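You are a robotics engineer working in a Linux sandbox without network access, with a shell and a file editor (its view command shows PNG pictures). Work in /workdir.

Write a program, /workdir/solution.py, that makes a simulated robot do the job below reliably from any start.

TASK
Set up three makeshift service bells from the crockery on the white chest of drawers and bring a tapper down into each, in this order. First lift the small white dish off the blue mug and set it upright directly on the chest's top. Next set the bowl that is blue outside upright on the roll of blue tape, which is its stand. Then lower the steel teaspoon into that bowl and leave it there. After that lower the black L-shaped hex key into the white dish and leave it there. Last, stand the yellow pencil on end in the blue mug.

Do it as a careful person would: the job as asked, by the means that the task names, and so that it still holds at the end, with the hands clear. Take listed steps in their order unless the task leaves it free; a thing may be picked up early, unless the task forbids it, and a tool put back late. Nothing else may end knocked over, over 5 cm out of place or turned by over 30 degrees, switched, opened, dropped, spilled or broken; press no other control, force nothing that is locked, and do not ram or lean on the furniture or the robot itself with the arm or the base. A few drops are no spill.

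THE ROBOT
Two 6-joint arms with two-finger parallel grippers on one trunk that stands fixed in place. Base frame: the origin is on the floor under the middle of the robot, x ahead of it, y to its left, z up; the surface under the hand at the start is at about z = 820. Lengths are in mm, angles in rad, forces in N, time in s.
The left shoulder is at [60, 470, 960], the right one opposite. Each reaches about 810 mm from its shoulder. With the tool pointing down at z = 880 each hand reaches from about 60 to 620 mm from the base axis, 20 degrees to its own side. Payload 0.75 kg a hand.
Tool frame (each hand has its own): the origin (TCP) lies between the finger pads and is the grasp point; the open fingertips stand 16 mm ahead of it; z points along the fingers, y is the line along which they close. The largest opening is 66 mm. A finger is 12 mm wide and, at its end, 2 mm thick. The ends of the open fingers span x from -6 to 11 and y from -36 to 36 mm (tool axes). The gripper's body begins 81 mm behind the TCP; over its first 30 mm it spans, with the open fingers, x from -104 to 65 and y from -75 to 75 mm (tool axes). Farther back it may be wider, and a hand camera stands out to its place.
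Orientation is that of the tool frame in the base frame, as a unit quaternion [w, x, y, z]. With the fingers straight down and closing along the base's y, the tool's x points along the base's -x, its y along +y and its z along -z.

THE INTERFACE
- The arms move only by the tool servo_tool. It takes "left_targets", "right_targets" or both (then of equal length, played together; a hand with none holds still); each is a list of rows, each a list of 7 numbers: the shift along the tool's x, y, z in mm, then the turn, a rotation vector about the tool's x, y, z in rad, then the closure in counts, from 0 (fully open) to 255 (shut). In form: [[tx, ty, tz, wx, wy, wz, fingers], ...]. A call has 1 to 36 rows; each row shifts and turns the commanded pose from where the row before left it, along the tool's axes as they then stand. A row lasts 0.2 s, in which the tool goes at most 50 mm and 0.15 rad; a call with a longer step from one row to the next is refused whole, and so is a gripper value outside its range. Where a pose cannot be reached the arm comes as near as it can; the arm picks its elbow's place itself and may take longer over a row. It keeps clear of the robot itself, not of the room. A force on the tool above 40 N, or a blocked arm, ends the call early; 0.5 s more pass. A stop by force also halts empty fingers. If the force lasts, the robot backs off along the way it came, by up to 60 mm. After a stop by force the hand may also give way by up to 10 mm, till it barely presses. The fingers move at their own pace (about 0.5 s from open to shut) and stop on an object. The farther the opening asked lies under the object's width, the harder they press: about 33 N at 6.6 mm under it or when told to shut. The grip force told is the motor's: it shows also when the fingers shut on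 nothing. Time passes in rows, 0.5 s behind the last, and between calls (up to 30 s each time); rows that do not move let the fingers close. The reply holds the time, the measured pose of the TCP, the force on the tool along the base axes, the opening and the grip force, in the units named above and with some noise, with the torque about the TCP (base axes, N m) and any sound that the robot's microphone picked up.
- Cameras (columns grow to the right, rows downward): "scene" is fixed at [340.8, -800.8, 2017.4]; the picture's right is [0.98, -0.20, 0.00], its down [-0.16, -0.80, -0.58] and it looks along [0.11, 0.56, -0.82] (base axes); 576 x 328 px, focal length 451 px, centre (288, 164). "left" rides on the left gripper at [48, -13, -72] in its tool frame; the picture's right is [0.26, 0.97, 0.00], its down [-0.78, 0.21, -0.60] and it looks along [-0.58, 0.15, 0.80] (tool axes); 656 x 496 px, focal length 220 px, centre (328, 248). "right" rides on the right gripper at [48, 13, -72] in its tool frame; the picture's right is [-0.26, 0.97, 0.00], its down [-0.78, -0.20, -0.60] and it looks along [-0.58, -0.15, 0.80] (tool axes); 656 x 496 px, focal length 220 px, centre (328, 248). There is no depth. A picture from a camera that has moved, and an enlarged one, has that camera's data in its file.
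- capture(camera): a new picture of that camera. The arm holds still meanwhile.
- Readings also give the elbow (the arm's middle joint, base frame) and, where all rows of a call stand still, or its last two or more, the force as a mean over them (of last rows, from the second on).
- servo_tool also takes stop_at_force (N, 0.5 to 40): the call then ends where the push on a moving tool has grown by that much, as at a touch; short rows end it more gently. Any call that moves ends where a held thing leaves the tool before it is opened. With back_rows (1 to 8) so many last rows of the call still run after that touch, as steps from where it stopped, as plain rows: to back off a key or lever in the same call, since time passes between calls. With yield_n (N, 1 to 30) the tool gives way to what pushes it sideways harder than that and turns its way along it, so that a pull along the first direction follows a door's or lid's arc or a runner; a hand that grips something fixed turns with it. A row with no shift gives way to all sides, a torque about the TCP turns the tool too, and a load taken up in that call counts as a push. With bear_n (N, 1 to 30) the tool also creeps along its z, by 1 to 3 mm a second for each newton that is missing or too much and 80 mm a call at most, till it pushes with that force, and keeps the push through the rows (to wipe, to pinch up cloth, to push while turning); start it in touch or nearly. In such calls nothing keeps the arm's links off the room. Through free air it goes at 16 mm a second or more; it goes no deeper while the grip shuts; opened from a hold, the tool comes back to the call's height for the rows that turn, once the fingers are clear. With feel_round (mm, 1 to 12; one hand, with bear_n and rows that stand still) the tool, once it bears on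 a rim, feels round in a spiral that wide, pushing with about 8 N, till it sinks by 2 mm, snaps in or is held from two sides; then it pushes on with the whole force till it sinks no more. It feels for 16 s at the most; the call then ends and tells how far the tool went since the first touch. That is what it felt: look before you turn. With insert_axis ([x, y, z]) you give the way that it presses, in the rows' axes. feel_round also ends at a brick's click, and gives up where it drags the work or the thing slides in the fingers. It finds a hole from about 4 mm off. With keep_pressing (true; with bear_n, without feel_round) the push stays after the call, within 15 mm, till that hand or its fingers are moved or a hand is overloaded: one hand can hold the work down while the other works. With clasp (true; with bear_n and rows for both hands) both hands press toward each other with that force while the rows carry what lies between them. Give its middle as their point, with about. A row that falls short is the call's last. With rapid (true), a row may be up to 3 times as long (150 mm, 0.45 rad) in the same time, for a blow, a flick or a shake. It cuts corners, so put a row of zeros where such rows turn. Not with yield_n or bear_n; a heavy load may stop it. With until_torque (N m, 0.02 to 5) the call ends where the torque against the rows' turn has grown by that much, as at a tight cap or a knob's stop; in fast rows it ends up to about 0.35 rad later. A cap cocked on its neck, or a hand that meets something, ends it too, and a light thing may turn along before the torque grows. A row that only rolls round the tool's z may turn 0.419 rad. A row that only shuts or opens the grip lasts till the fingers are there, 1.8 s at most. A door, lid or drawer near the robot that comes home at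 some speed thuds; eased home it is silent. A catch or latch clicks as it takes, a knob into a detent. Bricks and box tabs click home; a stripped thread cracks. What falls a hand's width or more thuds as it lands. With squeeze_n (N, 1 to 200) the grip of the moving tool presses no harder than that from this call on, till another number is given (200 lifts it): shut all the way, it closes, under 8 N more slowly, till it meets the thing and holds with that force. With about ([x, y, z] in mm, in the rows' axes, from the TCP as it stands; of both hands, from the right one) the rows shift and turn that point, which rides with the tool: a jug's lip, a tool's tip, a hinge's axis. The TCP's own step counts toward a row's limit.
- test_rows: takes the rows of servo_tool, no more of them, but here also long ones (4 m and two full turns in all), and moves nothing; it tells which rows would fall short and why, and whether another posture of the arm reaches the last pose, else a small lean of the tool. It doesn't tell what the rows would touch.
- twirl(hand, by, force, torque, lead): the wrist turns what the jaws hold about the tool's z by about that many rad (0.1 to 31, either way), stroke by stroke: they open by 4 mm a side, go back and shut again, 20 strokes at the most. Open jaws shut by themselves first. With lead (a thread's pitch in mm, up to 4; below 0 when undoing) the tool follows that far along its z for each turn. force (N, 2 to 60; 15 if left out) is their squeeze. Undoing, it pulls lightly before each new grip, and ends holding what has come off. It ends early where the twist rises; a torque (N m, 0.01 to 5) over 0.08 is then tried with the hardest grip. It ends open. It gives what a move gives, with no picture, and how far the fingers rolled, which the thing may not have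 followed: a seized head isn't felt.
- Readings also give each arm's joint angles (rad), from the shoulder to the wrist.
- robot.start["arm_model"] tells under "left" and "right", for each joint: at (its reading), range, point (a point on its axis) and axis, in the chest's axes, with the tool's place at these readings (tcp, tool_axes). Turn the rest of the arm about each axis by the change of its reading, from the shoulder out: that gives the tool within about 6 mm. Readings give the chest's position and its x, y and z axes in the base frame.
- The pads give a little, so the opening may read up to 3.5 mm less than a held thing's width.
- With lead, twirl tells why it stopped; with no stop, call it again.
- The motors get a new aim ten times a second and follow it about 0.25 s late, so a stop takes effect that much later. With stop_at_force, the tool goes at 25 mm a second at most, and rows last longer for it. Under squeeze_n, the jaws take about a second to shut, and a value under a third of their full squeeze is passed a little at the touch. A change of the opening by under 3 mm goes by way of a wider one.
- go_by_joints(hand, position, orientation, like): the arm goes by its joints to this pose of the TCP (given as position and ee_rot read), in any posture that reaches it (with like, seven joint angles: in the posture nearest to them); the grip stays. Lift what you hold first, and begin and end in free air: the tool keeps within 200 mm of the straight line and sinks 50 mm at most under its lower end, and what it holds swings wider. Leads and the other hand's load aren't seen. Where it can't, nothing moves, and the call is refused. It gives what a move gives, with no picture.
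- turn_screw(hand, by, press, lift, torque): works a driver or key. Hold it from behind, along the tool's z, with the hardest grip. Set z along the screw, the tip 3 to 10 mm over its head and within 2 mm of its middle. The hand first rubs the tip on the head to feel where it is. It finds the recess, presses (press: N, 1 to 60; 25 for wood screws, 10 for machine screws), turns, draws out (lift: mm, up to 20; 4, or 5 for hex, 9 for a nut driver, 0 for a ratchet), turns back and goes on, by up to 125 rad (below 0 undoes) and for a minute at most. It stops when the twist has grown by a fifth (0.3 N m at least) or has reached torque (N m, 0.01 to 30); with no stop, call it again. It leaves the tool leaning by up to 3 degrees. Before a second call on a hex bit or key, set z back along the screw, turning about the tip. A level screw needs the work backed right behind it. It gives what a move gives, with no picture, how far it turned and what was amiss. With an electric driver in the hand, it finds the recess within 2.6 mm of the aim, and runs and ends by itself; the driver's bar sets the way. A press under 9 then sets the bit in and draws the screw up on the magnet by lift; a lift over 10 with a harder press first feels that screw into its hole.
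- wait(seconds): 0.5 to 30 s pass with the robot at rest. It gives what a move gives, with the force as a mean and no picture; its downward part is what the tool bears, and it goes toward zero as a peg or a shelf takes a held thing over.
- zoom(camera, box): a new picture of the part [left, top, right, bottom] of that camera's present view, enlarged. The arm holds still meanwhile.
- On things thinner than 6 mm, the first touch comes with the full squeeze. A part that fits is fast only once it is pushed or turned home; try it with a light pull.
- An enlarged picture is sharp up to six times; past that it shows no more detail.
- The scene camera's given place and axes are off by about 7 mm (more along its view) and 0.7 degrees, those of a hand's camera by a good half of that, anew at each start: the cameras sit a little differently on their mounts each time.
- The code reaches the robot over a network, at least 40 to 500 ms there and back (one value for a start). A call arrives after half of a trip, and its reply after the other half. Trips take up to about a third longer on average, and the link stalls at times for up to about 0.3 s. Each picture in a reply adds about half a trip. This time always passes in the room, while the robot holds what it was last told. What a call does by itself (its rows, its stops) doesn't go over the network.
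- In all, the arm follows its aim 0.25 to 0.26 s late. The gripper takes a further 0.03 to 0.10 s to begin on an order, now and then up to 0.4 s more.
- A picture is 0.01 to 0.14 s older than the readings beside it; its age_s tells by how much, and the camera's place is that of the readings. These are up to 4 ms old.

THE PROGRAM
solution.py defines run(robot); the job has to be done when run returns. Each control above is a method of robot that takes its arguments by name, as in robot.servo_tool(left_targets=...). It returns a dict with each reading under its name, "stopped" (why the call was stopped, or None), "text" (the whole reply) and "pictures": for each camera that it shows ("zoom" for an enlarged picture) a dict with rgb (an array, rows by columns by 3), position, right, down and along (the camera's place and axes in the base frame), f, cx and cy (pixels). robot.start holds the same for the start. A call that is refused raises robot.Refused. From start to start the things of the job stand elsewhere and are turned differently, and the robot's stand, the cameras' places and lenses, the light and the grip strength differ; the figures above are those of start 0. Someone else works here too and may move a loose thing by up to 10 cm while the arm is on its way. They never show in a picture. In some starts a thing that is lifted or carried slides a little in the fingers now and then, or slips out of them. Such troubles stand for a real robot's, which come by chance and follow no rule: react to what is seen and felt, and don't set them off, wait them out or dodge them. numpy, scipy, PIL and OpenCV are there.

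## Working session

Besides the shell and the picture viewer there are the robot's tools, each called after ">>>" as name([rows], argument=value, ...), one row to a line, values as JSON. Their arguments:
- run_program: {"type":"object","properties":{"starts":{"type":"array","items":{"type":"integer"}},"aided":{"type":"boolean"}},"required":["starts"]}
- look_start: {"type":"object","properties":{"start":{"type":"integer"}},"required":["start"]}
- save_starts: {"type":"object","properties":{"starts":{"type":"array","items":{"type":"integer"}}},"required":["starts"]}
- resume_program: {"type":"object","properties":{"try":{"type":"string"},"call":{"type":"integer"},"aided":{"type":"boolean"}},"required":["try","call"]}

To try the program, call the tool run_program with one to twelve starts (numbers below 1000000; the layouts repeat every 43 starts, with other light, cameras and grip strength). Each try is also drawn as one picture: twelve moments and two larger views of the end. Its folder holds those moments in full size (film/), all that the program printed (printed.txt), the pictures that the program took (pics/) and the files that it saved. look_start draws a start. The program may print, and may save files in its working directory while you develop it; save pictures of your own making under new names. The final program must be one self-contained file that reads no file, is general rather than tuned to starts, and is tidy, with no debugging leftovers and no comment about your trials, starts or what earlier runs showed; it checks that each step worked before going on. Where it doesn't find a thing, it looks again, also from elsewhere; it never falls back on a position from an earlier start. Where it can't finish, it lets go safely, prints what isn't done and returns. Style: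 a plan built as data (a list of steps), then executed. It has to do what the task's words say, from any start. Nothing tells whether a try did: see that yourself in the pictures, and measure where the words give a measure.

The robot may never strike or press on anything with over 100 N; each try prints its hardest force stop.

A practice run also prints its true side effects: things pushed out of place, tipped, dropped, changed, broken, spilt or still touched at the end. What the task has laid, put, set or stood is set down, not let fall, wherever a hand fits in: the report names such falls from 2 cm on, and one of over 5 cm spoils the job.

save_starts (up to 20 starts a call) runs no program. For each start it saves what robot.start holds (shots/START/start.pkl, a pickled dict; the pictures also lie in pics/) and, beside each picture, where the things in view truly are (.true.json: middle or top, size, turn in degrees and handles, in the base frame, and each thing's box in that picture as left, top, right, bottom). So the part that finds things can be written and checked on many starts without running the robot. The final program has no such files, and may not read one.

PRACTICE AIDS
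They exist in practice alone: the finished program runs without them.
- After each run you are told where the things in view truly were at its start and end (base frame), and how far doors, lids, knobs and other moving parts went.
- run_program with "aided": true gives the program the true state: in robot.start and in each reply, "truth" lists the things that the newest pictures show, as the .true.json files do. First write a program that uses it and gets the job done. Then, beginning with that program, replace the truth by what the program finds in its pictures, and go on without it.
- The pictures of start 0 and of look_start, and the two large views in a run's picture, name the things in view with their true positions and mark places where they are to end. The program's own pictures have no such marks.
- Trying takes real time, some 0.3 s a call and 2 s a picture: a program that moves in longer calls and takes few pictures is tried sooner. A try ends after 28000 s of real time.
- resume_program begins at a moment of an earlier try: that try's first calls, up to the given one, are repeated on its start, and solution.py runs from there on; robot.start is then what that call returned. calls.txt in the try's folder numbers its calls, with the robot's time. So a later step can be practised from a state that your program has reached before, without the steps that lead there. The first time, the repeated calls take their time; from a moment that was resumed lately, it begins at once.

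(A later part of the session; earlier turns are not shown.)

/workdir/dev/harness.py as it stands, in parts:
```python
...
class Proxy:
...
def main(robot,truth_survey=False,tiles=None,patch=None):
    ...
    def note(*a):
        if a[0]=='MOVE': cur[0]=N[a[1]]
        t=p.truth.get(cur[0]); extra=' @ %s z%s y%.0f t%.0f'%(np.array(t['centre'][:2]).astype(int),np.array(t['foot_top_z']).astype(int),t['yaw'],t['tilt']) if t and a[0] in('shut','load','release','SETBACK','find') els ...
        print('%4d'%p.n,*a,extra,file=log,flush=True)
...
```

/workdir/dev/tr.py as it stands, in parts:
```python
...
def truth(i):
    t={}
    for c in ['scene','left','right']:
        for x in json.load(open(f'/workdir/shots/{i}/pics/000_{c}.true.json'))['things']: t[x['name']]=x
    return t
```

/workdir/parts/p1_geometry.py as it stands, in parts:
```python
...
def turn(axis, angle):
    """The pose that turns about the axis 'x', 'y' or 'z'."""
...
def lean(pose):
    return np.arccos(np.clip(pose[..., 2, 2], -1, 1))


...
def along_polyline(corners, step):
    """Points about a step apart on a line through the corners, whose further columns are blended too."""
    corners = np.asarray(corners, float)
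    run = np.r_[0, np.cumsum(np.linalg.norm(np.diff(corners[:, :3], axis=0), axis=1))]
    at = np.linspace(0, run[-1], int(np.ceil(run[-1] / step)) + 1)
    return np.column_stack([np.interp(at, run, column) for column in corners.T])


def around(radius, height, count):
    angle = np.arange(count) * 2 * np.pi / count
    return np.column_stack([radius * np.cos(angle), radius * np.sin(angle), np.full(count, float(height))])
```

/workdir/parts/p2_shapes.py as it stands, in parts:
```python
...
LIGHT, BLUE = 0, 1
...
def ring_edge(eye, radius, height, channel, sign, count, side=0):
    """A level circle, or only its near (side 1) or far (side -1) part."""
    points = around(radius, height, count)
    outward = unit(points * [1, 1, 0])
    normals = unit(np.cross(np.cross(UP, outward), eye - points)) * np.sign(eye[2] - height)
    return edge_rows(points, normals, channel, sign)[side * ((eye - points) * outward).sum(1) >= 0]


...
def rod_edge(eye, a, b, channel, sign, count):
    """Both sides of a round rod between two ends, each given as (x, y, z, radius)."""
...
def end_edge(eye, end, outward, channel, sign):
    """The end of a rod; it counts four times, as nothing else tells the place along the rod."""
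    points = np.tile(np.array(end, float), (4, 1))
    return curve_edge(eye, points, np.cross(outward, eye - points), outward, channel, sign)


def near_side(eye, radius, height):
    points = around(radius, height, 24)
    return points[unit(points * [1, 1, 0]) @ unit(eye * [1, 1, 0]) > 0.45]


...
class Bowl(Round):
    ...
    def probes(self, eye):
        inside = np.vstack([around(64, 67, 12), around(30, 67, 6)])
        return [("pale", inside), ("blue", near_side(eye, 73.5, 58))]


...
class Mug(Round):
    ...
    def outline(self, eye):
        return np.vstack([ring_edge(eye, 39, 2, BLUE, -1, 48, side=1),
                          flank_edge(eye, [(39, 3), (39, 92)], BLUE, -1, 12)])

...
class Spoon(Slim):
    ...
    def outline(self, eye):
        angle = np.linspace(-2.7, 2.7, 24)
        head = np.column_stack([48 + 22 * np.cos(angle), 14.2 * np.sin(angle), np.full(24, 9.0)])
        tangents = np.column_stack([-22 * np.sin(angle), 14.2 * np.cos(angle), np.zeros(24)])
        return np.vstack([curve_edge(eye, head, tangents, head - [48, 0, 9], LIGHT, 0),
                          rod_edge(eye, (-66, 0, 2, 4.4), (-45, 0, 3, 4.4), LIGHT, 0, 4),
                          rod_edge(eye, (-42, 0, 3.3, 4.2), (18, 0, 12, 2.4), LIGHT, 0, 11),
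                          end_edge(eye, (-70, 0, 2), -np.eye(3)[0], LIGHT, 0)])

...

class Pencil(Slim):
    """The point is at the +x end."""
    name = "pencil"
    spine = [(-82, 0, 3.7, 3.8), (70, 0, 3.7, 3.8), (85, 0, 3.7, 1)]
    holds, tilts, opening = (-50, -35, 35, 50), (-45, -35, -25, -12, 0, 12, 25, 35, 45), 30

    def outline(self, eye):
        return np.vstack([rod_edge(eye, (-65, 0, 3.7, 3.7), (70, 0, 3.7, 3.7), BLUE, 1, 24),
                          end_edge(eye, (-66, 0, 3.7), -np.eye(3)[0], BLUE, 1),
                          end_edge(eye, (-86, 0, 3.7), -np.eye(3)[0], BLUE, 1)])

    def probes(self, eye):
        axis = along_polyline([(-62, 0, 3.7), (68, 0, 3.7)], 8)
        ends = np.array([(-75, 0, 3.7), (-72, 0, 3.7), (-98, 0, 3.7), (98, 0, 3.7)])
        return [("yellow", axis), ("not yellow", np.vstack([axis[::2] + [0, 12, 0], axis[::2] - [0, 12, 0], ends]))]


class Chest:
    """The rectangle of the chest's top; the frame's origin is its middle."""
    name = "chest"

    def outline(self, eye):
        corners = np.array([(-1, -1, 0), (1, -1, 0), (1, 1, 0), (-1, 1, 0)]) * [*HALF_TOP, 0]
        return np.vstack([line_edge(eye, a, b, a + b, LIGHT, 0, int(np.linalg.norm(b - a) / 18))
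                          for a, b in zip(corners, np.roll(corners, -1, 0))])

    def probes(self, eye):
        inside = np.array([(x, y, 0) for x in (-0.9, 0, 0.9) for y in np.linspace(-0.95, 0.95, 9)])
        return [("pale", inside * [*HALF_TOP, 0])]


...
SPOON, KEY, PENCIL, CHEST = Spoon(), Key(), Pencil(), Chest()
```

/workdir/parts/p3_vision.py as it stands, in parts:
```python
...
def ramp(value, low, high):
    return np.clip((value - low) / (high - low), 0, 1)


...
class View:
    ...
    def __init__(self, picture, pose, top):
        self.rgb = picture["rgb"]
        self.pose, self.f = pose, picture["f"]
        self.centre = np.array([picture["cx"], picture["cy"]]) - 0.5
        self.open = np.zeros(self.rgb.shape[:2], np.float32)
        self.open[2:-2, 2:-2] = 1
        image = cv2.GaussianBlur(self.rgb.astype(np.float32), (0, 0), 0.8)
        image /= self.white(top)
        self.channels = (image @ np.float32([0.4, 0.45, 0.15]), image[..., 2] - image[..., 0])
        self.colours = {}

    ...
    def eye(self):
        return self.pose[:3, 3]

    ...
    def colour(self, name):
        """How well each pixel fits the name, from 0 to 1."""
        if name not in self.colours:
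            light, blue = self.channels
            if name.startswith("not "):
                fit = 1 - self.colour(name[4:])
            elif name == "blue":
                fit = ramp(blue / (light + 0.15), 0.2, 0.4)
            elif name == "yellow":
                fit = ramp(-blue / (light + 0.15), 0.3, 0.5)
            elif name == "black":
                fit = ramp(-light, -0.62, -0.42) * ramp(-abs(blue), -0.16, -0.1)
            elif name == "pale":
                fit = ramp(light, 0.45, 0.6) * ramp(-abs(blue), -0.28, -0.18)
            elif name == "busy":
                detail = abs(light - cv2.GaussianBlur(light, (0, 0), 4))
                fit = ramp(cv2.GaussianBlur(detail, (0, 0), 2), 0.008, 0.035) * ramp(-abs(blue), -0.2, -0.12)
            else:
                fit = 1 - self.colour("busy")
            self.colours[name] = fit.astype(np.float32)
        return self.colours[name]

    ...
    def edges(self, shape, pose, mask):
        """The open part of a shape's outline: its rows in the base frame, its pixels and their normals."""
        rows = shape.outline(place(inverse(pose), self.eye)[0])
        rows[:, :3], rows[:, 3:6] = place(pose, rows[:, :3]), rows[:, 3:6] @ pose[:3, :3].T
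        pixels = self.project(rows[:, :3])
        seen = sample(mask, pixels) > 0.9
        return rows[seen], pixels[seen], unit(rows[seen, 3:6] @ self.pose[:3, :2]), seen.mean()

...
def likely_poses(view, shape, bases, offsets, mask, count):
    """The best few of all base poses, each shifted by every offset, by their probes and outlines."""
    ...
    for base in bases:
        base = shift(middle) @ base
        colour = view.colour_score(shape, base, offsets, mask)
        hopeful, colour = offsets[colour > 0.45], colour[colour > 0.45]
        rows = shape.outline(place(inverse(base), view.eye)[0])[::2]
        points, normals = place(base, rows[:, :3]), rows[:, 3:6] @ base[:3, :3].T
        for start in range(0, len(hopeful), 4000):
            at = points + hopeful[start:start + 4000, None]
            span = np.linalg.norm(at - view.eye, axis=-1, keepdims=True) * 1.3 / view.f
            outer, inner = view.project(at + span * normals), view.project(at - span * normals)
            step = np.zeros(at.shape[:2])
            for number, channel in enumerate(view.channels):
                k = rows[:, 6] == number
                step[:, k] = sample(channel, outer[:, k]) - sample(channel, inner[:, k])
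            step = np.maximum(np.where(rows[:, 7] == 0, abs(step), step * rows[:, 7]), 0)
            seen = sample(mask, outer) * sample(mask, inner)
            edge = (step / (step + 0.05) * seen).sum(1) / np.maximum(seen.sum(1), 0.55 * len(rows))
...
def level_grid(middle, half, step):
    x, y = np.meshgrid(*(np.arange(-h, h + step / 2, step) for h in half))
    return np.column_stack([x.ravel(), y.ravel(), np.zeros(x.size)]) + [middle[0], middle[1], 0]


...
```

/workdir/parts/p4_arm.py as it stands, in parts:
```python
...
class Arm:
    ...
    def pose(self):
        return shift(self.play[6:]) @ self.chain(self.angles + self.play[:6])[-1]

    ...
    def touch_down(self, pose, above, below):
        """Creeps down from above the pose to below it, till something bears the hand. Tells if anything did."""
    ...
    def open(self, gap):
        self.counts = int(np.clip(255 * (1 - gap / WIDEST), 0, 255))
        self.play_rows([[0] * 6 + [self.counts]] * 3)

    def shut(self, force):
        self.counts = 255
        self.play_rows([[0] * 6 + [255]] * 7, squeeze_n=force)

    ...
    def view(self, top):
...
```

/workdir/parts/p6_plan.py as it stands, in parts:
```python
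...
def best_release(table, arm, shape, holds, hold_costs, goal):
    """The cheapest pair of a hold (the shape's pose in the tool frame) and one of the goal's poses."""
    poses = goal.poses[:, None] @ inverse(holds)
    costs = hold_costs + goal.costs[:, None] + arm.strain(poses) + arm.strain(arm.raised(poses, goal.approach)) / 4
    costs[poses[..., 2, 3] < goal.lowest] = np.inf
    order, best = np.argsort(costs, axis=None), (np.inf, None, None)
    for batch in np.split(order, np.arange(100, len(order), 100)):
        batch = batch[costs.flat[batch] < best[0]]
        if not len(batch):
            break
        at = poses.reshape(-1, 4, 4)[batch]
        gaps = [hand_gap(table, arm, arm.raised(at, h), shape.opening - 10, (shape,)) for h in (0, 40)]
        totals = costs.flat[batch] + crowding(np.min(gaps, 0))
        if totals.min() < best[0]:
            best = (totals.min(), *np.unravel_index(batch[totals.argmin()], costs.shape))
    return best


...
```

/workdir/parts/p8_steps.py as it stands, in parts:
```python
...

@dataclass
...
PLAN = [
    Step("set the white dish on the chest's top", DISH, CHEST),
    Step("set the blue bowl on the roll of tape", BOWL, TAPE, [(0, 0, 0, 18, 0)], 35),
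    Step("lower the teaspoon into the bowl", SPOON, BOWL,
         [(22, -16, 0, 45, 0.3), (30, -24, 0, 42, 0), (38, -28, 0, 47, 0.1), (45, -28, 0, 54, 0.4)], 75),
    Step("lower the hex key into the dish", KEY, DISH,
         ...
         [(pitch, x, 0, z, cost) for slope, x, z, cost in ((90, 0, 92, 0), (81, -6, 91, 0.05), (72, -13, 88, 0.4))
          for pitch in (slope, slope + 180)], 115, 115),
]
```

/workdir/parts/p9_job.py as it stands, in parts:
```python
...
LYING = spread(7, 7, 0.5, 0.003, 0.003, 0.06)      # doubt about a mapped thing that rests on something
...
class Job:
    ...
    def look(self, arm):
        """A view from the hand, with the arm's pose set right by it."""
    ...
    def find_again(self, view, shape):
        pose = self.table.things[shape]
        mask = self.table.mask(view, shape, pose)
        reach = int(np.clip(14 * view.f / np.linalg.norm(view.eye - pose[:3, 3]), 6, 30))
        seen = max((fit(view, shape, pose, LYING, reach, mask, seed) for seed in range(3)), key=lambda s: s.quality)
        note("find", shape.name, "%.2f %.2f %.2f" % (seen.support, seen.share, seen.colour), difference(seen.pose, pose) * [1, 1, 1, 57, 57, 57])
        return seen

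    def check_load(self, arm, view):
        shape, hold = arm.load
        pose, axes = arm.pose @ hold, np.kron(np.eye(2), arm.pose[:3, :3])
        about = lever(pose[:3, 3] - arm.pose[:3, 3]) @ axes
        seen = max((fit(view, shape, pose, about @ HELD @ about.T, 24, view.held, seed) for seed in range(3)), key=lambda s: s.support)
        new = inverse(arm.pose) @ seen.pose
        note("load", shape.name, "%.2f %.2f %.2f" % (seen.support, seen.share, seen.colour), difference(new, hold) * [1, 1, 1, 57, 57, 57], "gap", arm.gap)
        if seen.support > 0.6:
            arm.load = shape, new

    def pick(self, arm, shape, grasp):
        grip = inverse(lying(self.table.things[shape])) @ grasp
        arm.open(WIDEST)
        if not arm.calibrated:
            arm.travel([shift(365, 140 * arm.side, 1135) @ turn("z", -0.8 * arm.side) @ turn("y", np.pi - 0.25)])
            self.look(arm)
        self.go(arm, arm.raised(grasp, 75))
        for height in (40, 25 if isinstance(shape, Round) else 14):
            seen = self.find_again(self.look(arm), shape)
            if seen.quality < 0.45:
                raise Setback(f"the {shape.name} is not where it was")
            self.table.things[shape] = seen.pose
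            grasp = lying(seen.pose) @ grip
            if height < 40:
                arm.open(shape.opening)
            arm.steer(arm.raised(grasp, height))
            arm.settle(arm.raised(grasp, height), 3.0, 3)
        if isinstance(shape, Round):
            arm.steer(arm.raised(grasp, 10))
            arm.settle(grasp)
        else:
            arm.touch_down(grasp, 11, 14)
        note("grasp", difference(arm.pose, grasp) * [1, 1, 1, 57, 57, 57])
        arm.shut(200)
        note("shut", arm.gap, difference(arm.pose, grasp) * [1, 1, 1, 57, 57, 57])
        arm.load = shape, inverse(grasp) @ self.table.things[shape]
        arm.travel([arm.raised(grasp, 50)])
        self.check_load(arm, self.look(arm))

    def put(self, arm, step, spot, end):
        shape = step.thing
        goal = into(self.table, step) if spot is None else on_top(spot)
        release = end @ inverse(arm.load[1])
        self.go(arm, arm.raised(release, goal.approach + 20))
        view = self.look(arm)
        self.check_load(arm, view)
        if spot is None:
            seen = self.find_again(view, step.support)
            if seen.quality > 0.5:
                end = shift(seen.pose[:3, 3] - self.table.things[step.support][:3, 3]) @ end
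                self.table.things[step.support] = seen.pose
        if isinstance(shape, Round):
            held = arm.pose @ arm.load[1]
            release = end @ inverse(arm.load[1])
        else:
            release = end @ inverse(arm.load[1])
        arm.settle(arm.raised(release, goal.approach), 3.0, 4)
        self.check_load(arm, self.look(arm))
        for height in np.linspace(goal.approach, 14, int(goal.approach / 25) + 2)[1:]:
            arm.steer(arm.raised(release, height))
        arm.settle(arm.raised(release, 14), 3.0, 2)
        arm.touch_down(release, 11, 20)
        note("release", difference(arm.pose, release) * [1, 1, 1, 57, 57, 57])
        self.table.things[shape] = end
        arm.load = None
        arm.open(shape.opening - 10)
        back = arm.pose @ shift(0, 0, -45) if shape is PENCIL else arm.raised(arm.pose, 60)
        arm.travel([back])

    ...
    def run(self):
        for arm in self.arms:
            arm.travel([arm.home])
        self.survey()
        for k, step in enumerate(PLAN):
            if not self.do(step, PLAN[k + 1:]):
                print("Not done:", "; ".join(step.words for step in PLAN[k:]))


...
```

```bash
cd /workdir; python3 - <<'E'
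s=open('parts/p2_shapes.py').read()
a=s.index('class Pencil'); b=s.index('class Chest')
s=s[:a]+'''class Pencil(Slim):
    """The point is at the +x end."""
    name = "pencil"
    spine = [(-83, 0, 3.7, 3.8), (74, 0, 3.7, 3.8), (87, 0, 3.7, 1)]
    holds, tilts, opening = (-40, -28, 28, 40), (-45, -35, -25, -12, 0, 12, 25, 35, 45), 30

    def outline(self, eye):
        return np.vstack([rod_edge(eye, (-63, 0, 3.7, 3.7), (74, 0, 3.7, 3.7), BLUE, 1, 24),
                          rod_edge(eye, (76, 0, 3.7, 3.3), (85, 0, 3.7, 1.7), BLUE, 1, 2),
                          end_edge(eye, (-63.5, 0, 3.7), -np.eye(3)[0], BLUE, 1),
                          end_edge(eye, (-86.5, 0, 3.7), -np.eye(3)[0], BLUE, 1),
                          end_edge(eye, (86.5, 0, 3.7), np.eye(3)[0], BLUE, 1)])

    def probes(self, eye):
        axis = along_polyline([(-59, 0, 3.7), (75, 0, 3.7)], 8)
        return [("yellow", axis), ("not yellow", np.vstack([axis[::2] + [0, 12, 0], axis[::2] - [0, 12, 0]])),
                ("pink", along_polyline([(-84, 0, 3.7), (-80, 0, 3.7)], 2)), ("yellow", axis[[0, 0, -1, -1]])]


'''+s[b:]
s=s.replace('''        inside = np.vstack([around(64, 67, 12), around(30, 67, 6)])
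        return [("pale", inside), ("blue", near_side(eye, 73.5, 58))]''','''        return [("pale", np.vstack([around(64, 67, 12), around(30, 67, 6)]))]''')
s=s.replace("head = np.column_stack([48 + 22 * np.cos(angle), 14.2 * np.sin(angle)","head = np.column_stack([49.5 + 22 * np.cos(angle), 14.2 * np.sin(angle)")
s=s.replace('''        return np.vstack([ring_edge(eye, 39, 2, BLUE, -1, 48, side=1),
''','''        return np.vstack([ring_edge(eye, 37.5, 2, BLUE, -1, 40, side=1), ring_edge(eye, 36, 94.5, BLUE, 1, 40),
''')
open('parts/p2_shapes.py','w').write(s)
s=open('parts/p3_vision.py').read()
s=s.replace('''        self.channels = (image''','''        self.red = image[..., 0] - image[..., 1] - abs(image[..., 1] - image[..., 2]) / 2
        self.channels = (image''')
s=s.replace('''            elif name == "black":''','''            elif name == "pink":
                fit = ramp(self.red / (light + 0.15), 0.04, 0.14)
            elif name == "black":''')
s=s.replace('''[seen, 3:6] @ self.pose[:3, :2]), seen.mean()''','''[seen, 3:6] @ self.pose[:3, :2]), seen.sum() / max(len(seen), 1)''')
s=s.replace('''span = np.linalg.norm(at - view.eye, axis=-1, keepdims=True) * 1.3 / view.f''','''span = np.maximum(np.linalg.norm(at - view.eye, axis=-1, keepdims=True) * 1.3 / view.f, 1.5)''')
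open('parts/p3_vision.py','w').write(s)
s=open('parts/p9_job.py').read()
s=s.replace('''        reach = int(np.clip(14 * view.f / np.linalg.norm(view.eye - pose[:3, 3]), 6, 30))
        seen = max((fit(view, shape, pose, LYING, reach, mask, seed) for seed in range(3)), key=lambda s: s.quality)
''','''        bases = [pose @ turn("z", angle * DEG) for angle in ((0,) if isinstance(shape, Round) else range(-9, 10, 3))]
        poses = likely_poses(view, shape, bases, level_grid((0, 0), (12, 12), 2), mask, 1) + [pose]
        seen = max((fit(view, shape, near, LYING, 4, mask) for near in poses), key=lambda s: s.quality)
''')
s=s.replace("if seen.support > 0.6:\n            arm.load","if seen.support > 0.6 and isinstance(shape, Round):\n            arm.load")
s=s.replace('''        arm.shut(200)
''','''        arm.shut(200)
        self.robot.capture(camera=arm.hand)
''')
s=s.replace('''        self.check_load(arm, self.look(arm))
        for height in np''','''        self.check_load(arm, self.look(arm))
        note("SCENE", release[:3, 3])
        for height in np''')
s=s.replace("arm.touch_down(release, 11, 20)","arm.touch_down(release, 11, 3 if shape in (KEY, SPOON) else 20)")
s=s.replace('''                print("Not done:", "; ".join(step.words for step in PLAN[k:]))''','''                print("Not done:", step.words)''')
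open('parts/p9_job.py','w').write(s)
s=open('parts/p6_plan.py').read()
s=s.replace('''    costs[poses[..., 2, 3] < goal.lowest] = np.inf
''','''    costs += ramp(np.pi - lean(poses), 45 * DEG, 95 * DEG)
    costs[poses[..., 2, 3] < goal.lowest] = np.inf
''')
open('parts/p6_plan.py','w').write(s)
s=open('parts/p8_steps.py').read()
s=s.replace("115, 115),","115, 112),")
open('parts/p8_steps.py','w').write(s)
s=open('dev/harness.py').read()
s=s.replace('''        t=p.truth.get(cur[0])''','''        if a[0]=='SCENE':
            q=p.start['pictures']['scene']; d=a[1]-q['position']; z=d@q['along']; u=q['cx']+q['f']*(d@q['right'])/z; v=q['cy']+q['f']*(d@q['down'])/z-12
            u=np.clip(u,88,576-88); v=np.clip(v,50,328-50); p.zoom(camera='scene',box=[int(u-88),int(v-50),int(u+88),int(v+50)])
        t=p.truth.get(cur[0])''')
open('dev/harness.py','w').write(s)
E
```

```text
(no output)
```

>>> run_program(starts=[0,1,2,3,4,5,6,7,9,10,11,12], aided=true)

```text
start 0: the program ran to its end; ended at 314 s after 223 calls; force stops 0; side effects: none; picture: runs/009_start0/film.png
truly, at the start (base frame, mm): small dish middle [470.0, -78.0, 926.0], turned 90.0 degrees; white chest top top [511.0, 100.0, 820.0], turned -90.0 degrees; cereal bowl middle [627.0, 67.0, 854.0], turned -57.0 degrees; masking tape middle [668.0, 280.0, 832.0], turned 43.0 degrees; teaspoon middle [393.0, 114.0, 827.0], turned 0.0 degrees; hex key middle [396.0, 225.0, 822.0], turned -124.0 degrees; pencil middle [408.0, 29.0, 824.0], turned -170.0 degrees; mug middle [470.0, -60.0, 867.0], turned 90.0 degrees; lid middle [470.0, 512.0, 1030.0], turned -110.0 degrees; water bottle middle [470.0, 512.0, 926.0], turned -110.0 degrees
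truly, at the end (base frame, mm): small dish middle [364.0, -106.0, 831.0], turned 88.0 degrees; white chest top top [511.0, 100.0, 820.0], turned -90.0 degrees; cereal bowl middle [669.0, 278.0, 870.0], turned -45.0 degrees; masking tape middle [669.0, 279.0, 832.0], turned 44.0 degrees; teaspoon middle [691.0, 264.0, 883.0], turned 157.0 degrees; hex key middle [374.0, -119.0, 838.0], turned 135.0 degrees; pencil middle [467.0, -77.0, 913.0], turned -157.0 degrees; mug middle [470.0, -60.0, 867.0], turned 90.0 degrees
truly, parts that move: top white chest drawer slides from 0 (shut) to 343 (open) mm: 0 at the start, 0 to 0 on the way, 0 at the end; second white chest drawer slides from 0 (shut) to 343 (open) mm: 0 at the start, 0 to 0 on the way, 0 at the end

start 1: the program ran to its end; ended at 413 s after 312 calls; force stops 1, the hardest at 40 N; side effects: mug was pushed out of place; picture: runs/009_start1/film.png
truly, at the start (base frame, mm): small dish middle [528.0, -140.0, 926.0], turned 90.0 degrees; white chest top top [511.0, 100.0, 820.0], turned -90.0 degrees; cereal bowl middle [661.0, -92.0, 854.0], turned 177.0 degrees; masking tape middle [573.0, 277.0, 832.0], turned 88.0 degrees; teaspoon middle [343.0, 93.0, 827.0], turned 100.0 degrees; hex key middle [400.0, 283.0, 822.0], turned -150.0 degrees; pencil middle [297.0, -105.0, 824.0], turned 97.0 degrees; mug middle [528.0, -122.0, 867.0], turned 90.0 degrees; lid middle [528.0, 450.0, 1030.0], turned -110.0 degrees
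truly, at the end (base frame, mm): small dish middle [411.0, -62.0, 831.0], turned 107.0 degrees; white chest top top [511.0, 100.0, 820.0], turned -90.0 degrees; cereal bowl middle [573.0, 279.0, 871.0], turned -119.0 degrees; masking tape middle [573.0, 279.0, 832.0], turned 88.0 degrees; teaspoon middle [596.0, 259.0, 883.0], turned 136.0 degrees; hex key middle [426.0, -71.0, 839.0], turned 135.0 degrees; pencil middle [524.0, -203.0, 898.0], turned 159.0 degrees; mug middle [521.0, -186.0, 867.0], turned 39.0 degrees
truly, parts that move: top white chest drawer slides from 0 (shut) to 343 (open) mm: 0 at the start, 0 to 0 on the way, 0 at the end; second white chest drawer slides from 0 (shut) to 343 (open) mm: 0 at the start, 0 to 0 on the way, 0 at the end

start 2: the program ran to its end; ended at 300 s after 218 calls; force stops 0; side effects: none; picture: runs/009_start2/film.png
truly, at the start (base frame, mm): small dish middle [470.0, -180.0, 926.0], turned 90.0 degrees; white chest top top [511.0, 200.0, 820.0], turned -90.0 degrees; cereal bowl middle [640.0, -123.0, 854.0], turned -162.0 degrees; masking tape middle [549.0, 95.0, 832.0], turned 39.0 degrees; teaspoon middle [354.0, 32.0, 827.0], turned -174.0 degrees; hex key middle [353.0, 119.0, 822.0], turned 9.0 degrees; pencil middle [352.0, -33.0, 824.0], turned 12.0 degrees; mug middle [470.0, -162.0, 867.0], turned 90.0 degrees; lid middle [470.0, 410.0, 1030.0], turned -110.0 degrees; water bottle middle [470.0, 410.0, 926.0], turned -110.0 degrees
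truly, at the end (base frame, mm): small dish middle [360.0, -115.0, 831.0], turned 31.0 degrees; cereal bowl middle [548.0, 95.0, 870.0], turned -180.0 degrees; masking tape middle [549.0, 95.0, 832.0], turned 39.0 degrees; teaspoon middle [573.0, 90.0, 882.0], turned 164.0 degrees; hex key middle [370.0, -129.0, 838.0], turned 119.0 degrees; pencil middle [483.0, -193.0, 898.0], turned 143.0 degrees; mug middle [470.0, -162.0, 867.0], turned 90.0 degrees; lid middle [470.0, 410.0, 1030.0], turned -110.0 degrees; water bottle middle [470.0, 410.0, 926.0], turned -110.0 degrees
truly, parts that move: top white chest drawer slides from 0 (shut) to 343 (open) mm: 0 at the start, 0 to 0 on the way, 0 at the end; second white chest drawer slides from 0 (shut) to 343 (open) mm: 0 at the start, 0 to 0 on the way, 0 at the end

start 3: the program ran to its end; ended at 286 s after 228 calls; force stops 0; side effects: masking tape was pushed out of place; picture: runs/009_start3/film.png
truly, at the start (base frame, mm): small dish middle [556.0, -140.0, 926.0], turned 90.0 degrees; white chest top top [511.0, 100.0, 820.0], turned -90.0 degrees; cereal bowl middle [585.0, 27.0, 854.0], turned 177.0 degrees; masking tape middle [645.0, 302.0, 832.0], turned 32.0 degrees; teaspoon middle [479.0, 191.0, 827.0], turned 26.0 degrees; hex key middle [319.0, 190.0, 822.0], turned -138.0 degrees; pencil middle [452.0, 12.0, 824.0], turned -66.0 degrees; mug middle [556.0, -122.0, 867.0], turned 90.0 degrees; lid middle [556.0, 450.0, 1030.0], turned -110.0 degrees; water bottle middle [556.0, 450.0, 926.0], turned -110.0 degrees
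truly, at the end (base frame, mm): small dish middle [360.0, -82.0, 831.0], turned 167.0 degrees; white chest top top [511.0, 100.0, 820.0], turned -90.0 degrees; cereal bowl middle [655.0, 300.0, 854.0], turned -156.0 degrees; masking tape middle [655.0, 413.0, 832.0], turned 43.0 degrees; teaspoon middle [682.0, 281.0, 868.0], turned 150.0 degrees; hex key middle [373.0, -97.0, 839.0], turned 134.0 degrees; pencil middle [574.0, -135.0, 898.0], turned 14.0 degrees; mug middle [556.0, -122.0, 867.0], turned 90.0 degrees
truly, parts that move: top white chest drawer slides from 0 (shut) to 343 (open) mm: 0 at the start, 0 to 0 on the way, 0 at the end; second white chest drawer slides from 0 (shut) to 343 (open) mm: 0 at the start, 0 to 0 on the way, 0 at the end

start 4: the program ran to its end; ended at 507 s after 334 calls; force stops 1, the hardest at 40 N; side effects: none; picture: runs/009_start4/film.png
truly, at the start (base frame, mm): small dish middle [470.0, -228.0, 926.0], turned 90.0 degrees; white chest top top [511.0, 100.0, 820.0], turned -90.0 degrees; cereal bowl middle [625.0, -103.0, 854.0], turned -81.0 degrees; masking tape middle [471.0, 175.0, 832.0], turned -15.0 degrees; teaspoon middle [468.0, -37.0, 827.0], turned 82.0 degrees; hex key middle [319.0, 114.0, 822.0], turned -131.0 degrees; pencil middle [345.0, -155.0, 824.0], turned -43.0 degrees; mug middle [470.0, -210.0, 867.0], turned 90.0 degrees; lid middle [470.0, 362.0, 1030.0], turned -110.0 degrees; water bottle middle [470.0, 362.0, 926.0], turned -110.0 degrees
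truly, at the end (base frame, mm): small dish middle [395.0, 69.0, 831.0], turned 73.0 degrees; white chest top top [511.0, 100.0, 820.0], turned -90.0 degrees; cereal bowl middle [473.0, 178.0, 876.0], turned -17.0 degrees; masking tape middle [469.0, 174.0, 832.0], turned -15.0 degrees; teaspoon middle [439.0, 149.0, 876.0], turned 14.0 degrees; hex key middle [408.0, 61.0, 838.0], turned 151.0 degrees; pencil middle [486.0, -242.0, 898.0], turned 133.0 degrees; mug middle [470.0, -214.0, 867.0], turned 91.0 degrees; lid middle [470.0, 362.0, 1030.0], turned -110.0 degrees; water bottle middle [470.0, 362.0, 926.0], turned -110.0 degrees
truly, parts that move: top white chest drawer slides from 0 (shut) to 343 (open) mm: 0 at the start, 0 to 0 on the way, 0 at the end; second white chest drawer slides from 0 (shut) to 343 (open) mm: 0 at the start, 0 to 0 on the way, 0 at the end
Not done: set the blue bowl on the roll of tape

start 5: the program ran to its end; ended at 336 s after 244 calls; force stops 1, the hardest at 40 N; side effects: none; picture: runs/009_start5/film.png
truly, at the start (base frame, mm): small dish middle [470.0, -211.0, 926.0], turned 90.0 degrees; white chest top top [511.0, 200.0, 820.0], turned -90.0 degrees; cereal bowl middle [641.0, -129.0, 854.0], turned -155.0 degrees; masking tape middle [562.0, 96.0, 832.0], turned 48.0 degrees; teaspoon middle [398.0, -44.0, 827.0], turned -96.0 degrees; hex key middle [340.0, 93.0, 822.0], turned -68.0 degrees; pencil middle [328.0, -176.0, 824.0], turned 85.0 degrees; mug middle [470.0, -193.0, 867.0], turned 90.0 degrees; lid middle [470.0, 379.0, 1030.0], turned -110.0 degrees; water bottle middle [470.0, 379.0, 926.0], turned -110.0 degrees
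truly, at the end (base frame, mm): small dish middle [421.0, 127.0, 831.0], turned 123.0 degrees; cereal bowl middle [557.0, 94.0, 875.0], turned 169.0 degrees; masking tape middle [556.0, 94.0, 832.0], turned 47.0 degrees; teaspoon middle [574.0, 79.0, 892.0], turned 143.0 degrees; hex key middle [422.0, 107.0, 839.0], turned 104.0 degrees; pencil middle [483.0, -224.0, 897.0], turned 143.0 degrees; mug middle [470.0, -193.0, 867.0], turned 90.0 degrees; lid middle [470.0, 379.0, 1030.0], turned -110.0 degrees; water bottle middle [470.0, 379.0, 926.0], turned -110.0 degrees
truly, parts that move: top white chest drawer slides from 0 (shut) to 343 (open) mm: 0 at the start, 0 to 0 on the way, 0 at the end; second white chest drawer slides from 0 (shut) to 343 (open) mm: 0 at the start, 0 to 0 on the way, 0 at the end
Not done: set the blue bowl on the roll of tape

start 6: the program ran to its end; ended at 387 s after 240 calls; force stops 1, the hardest at 40 N; side effects: none; picture: runs/009_start6/film.png
truly, at the start (base frame, mm): small dish middle [470.0, -252.0, 926.0], turned 90.0 degrees; white chest top top [511.0, 100.0, 820.0], turned -90.0 degrees; cereal bowl middle [641.0, -123.0, 854.0], turned -15.0 degrees; masking tape middle [492.0, 92.0, 832.0], turned -80.0 degrees; teaspoon middle [345.0, -31.0, 827.0], turned 169.0 degrees; hex key middle [328.0, 186.0, 822.0], turned -57.0 degrees; pencil middle [344.0, -219.0, 824.0], turned -42.0 degrees; mug middle [470.0, -234.0, 867.0], turned 90.0 degrees; lid middle [470.0, 338.0, 1030.0], turned -110.0 degrees; water bottle middle [470.0, 338.0, 926.0], turned -110.0 degrees
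truly, at the end (base frame, mm): small dish middle [362.0, 54.0, 831.0], turned 28.0 degrees; cereal bowl middle [489.0, 101.0, 877.0], turned 8.0 degrees; masking tape middle [495.0, 100.0, 832.0], turned -75.0 degrees; teaspoon middle [518.0, 104.0, 879.0], turned 179.0 degrees; hex key middle [379.0, 63.0, 839.0], turned -150.0 degrees; pencil middle [486.0, -263.0, 898.0], turned 136.0 degrees; mug middle [470.0, -234.0, 867.0], turned 90.0 degrees; lid middle [470.0, 338.0, 1030.0], turned -110.0 degrees; water bottle middle [470.0, 338.0, 926.0], turned -110.0 degrees
truly, parts that move: top white chest drawer slides from 0 (shut) to 343 (open) mm: 0 at the start, 0 to 0 on the way, 0 at the end; second white chest drawer slides from 0 (shut) to 343 (open) mm: 0 at the start, 0 to 0 on the way, 0 at the end

start 7: the program ran to its end; ended at 357 s after 250 calls; force stops 0; side effects: none; picture: runs/009_start7/film.png
truly, at the start (base frame, mm): small dish middle [590.0, -40.0, 926.0], turned 90.0 degrees; white chest top top [511.0, 200.0, 820.0], turned -90.0 degrees; cereal bowl middle [650.0, 110.0, 854.0], turned 90.0 degrees; masking tape middle [631.0, 390.0, 832.0], turned -126.0 degrees; teaspoon middle [361.0, 185.0, 827.0], turned -163.0 degrees; hex key middle [360.0, 297.0, 822.0], turned -67.0 degrees; pencil middle [504.0, -32.0, 824.0], turned 87.0 degrees; mug middle [590.0, -22.0, 867.0], turned 90.0 degrees
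truly, at the end (base frame, mm): small dish middle [365.0, 3.0, 831.0], turned 60.0 degrees; white chest top top [511.0, 200.0, 820.0], turned -90.0 degrees; cereal bowl middle [626.0, 391.0, 871.0], turned 89.0 degrees; masking tape middle [626.0, 391.0, 832.0], turned -126.0 degrees; teaspoon middle [651.0, 381.0, 883.0], turned 165.0 degrees; hex key middle [381.0, -5.0, 838.0], turned 150.0 degrees; pencil middle [597.0, -23.0, 897.0], turned -116.0 degrees; mug middle [590.0, -22.0, 867.0], turned 90.0 degrees
truly, parts that move: top white chest drawer slides from 0 (shut) to 343 (open) mm: 0 at the start, 0 to 0 on the way, 0 at the end; second white chest drawer slides from 0 (shut) to 343 (open) mm: 0 at the start, 0 to 0 on the way, 0 at the end

start 9: the program ran to its end; ended at 438 s after 308 calls; force stops 3, the hardest at 40 N; side effects: masking tape was pushed out of place; picture: runs/009_start9/film.png
truly, at the start (base frame, mm): small dish middle [470.0, -154.0, 926.0], turned 90.0 degrees; white chest top top [511.0, 150.0, 820.0], turned -90.0 degrees; cereal bowl middle [631.0, -59.0, 854.0], turned 147.0 degrees; masking tape middle [582.0, 196.0, 832.0], turned 96.0 degrees; teaspoon middle [301.0, 140.0, 827.0], turned 89.0 degrees; hex key middle [454.0, 144.0, 822.0], turned -73.0 degrees; pencil middle [384.0, -132.0, 824.0], turned 81.0 degrees; mug middle [470.0, -136.0, 867.0], turned 90.0 degrees; lid middle [470.0, 436.0, 1030.0], turned -110.0 degrees; water bottle middle [470.0, 436.0, 926.0], turned -110.0 degrees
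truly, at the end (base frame, mm): small dish middle [377.0, 30.0, 831.0], turned 42.0 degrees; white chest top top [511.0, 150.0, 820.0], turned -90.0 degrees; cereal bowl middle [590.0, 188.0, 854.0], turned 139.0 degrees; masking tape middle [583.0, 299.0, 832.0], turned 105.0 degrees; teaspoon middle [611.0, 173.0, 866.0], turned 151.0 degrees; hex key middle [398.0, 17.0, 839.0], turned 150.0 degrees; pencil middle [467.0, -136.0, 898.0], turned -80.0 degrees; mug middle [470.0, -136.0, 867.0], turned 90.0 degrees; lid middle [470.0, 436.0, 1030.0], turned -110.0 degrees; water bottle middle [470.0, 436.0, 926.0], turned -110.0 degrees
truly, parts that move: top white chest drawer slides from 0 (shut) to 343 (open) mm: 0 at the start, 0 to 0 on the way, 0 at the end; second white chest drawer slides from 0 (shut) to 343 (open) mm: 0 at the start, 0 to 0 on the way, 0 at the end

start 10: the program ran to its end; ended at 398 s after 236 calls; force stops 0; side effects: none; picture: runs/009_start10/film.png
truly, at the start (base frame, mm): small dish middle [564.0, -40.0, 926.0], turned 90.0 degrees; white chest top top [511.0, 200.0, 820.0], turned -90.0 degrees; cereal bowl middle [624.0, 110.0, 854.0], turned 90.0 degrees; masking tape middle [670.0, 377.0, 832.0], turned -178.0 degrees; teaspoon middle [366.0, 266.0, 827.0], turned -82.0 degrees; hex key middle [563.0, 280.0, 822.0], turned 75.0 degrees; pencil middle [396.0, 100.0, 824.0], turned -25.0 degrees; mug middle [564.0, -22.0, 867.0], turned 90.0 degrees
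truly, at the end (base frame, mm): small dish middle [360.0, -25.0, 831.0], turned 171.0 degrees; white chest top top [511.0, 200.0, 820.0], turned -90.0 degrees; cereal bowl middle [668.0, 377.0, 871.0], turned 136.0 degrees; masking tape middle [668.0, 377.0, 832.0], turned -179.0 degrees; teaspoon middle [692.0, 386.0, 883.0], turned -162.0 degrees; hex key middle [363.0, -12.0, 838.0], turned -105.0 degrees; pencil middle [557.0, -57.0, 897.0], turned 66.0 degrees; mug middle [563.0, -22.0, 867.0], turned 91.0 degrees
truly, parts that move: top white chest drawer slides from 0 (shut) to 343 (open) mm: 0 at the start, 0 to 0 on the way, 0 at the end; second white chest drawer slides from 0 (shut) to 343 (open) mm: 0 at the start, 0 to 0 on the way, 0 at the end

start 11: the program ran to its end; ended at 418 s after 263 calls; force stops 0; side effects: none; picture: runs/009_start11/film.png
truly, at the start (base frame, mm): small dish middle [544.0, -90.0, 926.0], turned 90.0 degrees; white chest top top [511.0, 150.0, 820.0], turned -90.0 degrees; cereal bowl middle [604.0, 60.0, 854.0], turned 90.0 degrees; masking tape middle [627.0, 236.0, 832.0], turned 19.0 degrees; teaspoon middle [355.0, 137.0, 827.0], turned -81.0 degrees; hex key middle [461.0, 249.0, 822.0], turned 152.0 degrees; pencil middle [444.0, 38.0, 824.0], turned -91.0 degrees; mug middle [544.0, -72.0, 867.0], turned 90.0 degrees; lid middle [544.0, 500.0, 1030.0], turned -110.0 degrees
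truly, at the end (base frame, mm): small dish middle [361.0, -111.0, 831.0], turned 132.0 degrees; white chest top top [511.0, 150.0, 820.0], turned -90.0 degrees; cereal bowl middle [626.0, 235.0, 870.0], turned 119.0 degrees; masking tape middle [625.0, 235.0, 832.0], turned 19.0 degrees; teaspoon middle [648.0, 221.0, 883.0], turned 150.0 degrees; hex key middle [370.0, -125.0, 838.0], turned 120.0 degrees; pencil middle [527.0, -83.0, 898.0], turned -22.0 degrees; mug middle [544.0, -72.0, 867.0], turned 90.0 degrees
truly, parts that move: top white chest drawer slides from 0 (shut) to 343 (open) mm: 0 at the start, 0 to 0 on the way, 0 at the end; second white chest drawer slides from 0 (shut) to 343 (open) mm: 0 at the start, 0 to 0 on the way, 0 at the end

start 12: the program ran to its end; ended at 458 s after 309 calls; force stops 0; side effects: none; picture: runs/009_start12/film.png
truly, at the start (base frame, mm): small dish middle [470.0, -207.0, 926.0], turned 90.0 degrees; white chest top top [511.0, 200.0, 820.0], turned -90.0 degrees; cereal bowl middle [645.0, -74.0, 854.0], turned 172.0 degrees; masking tape middle [524.0, 223.0, 832.0], turned -108.0 degrees; teaspoon middle [312.0, 117.0, 827.0], turned -105.0 degrees; hex key middle [389.0, 219.0, 822.0], turned 76.0 degrees; pencil middle [352.0, -177.0, 824.0], turned -113.0 degrees; mug middle [470.0, -189.0, 867.0], turned 90.0 degrees; lid middle [470.0, 383.0, 1030.0], turned -110.0 degrees; water bottle middle [470.0, 383.0, 926.0], turned -110.0 degrees
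truly, at the end (base frame, mm): small dish middle [360.0, -13.0, 831.0], turned 86.0 degrees; white chest top top [511.0, 200.0, 820.0], turned -90.0 degrees; cereal bowl middle [532.0, 232.0, 874.0], turned -93.0 degrees; masking tape middle [532.0, 232.0, 832.0], turned -108.0 degrees; teaspoon middle [549.0, 253.0, 888.0], turned -142.0 degrees; hex key middle [359.0, 9.0, 839.0], turned -91.0 degrees; pencil middle [483.0, -220.0, 898.0], turned 133.0 degrees; mug middle [470.0, -189.0, 867.0], turned 90.0 degrees; lid middle [470.0, 383.0, 1030.0], turned -110.0 degrees; water bottle middle [470.0, 383.0, 926.0], turned -110.0 degrees
truly, parts that move: top white chest drawer slides from 0 (shut) to 343 (open) mm: 0 at the start, 0 to 0 on the way, 0 at the end; second white chest drawer slides from 0 (shut) to 343 (open) mm: 0 at the start, 0 to 0 on the way, 0 at the end
```

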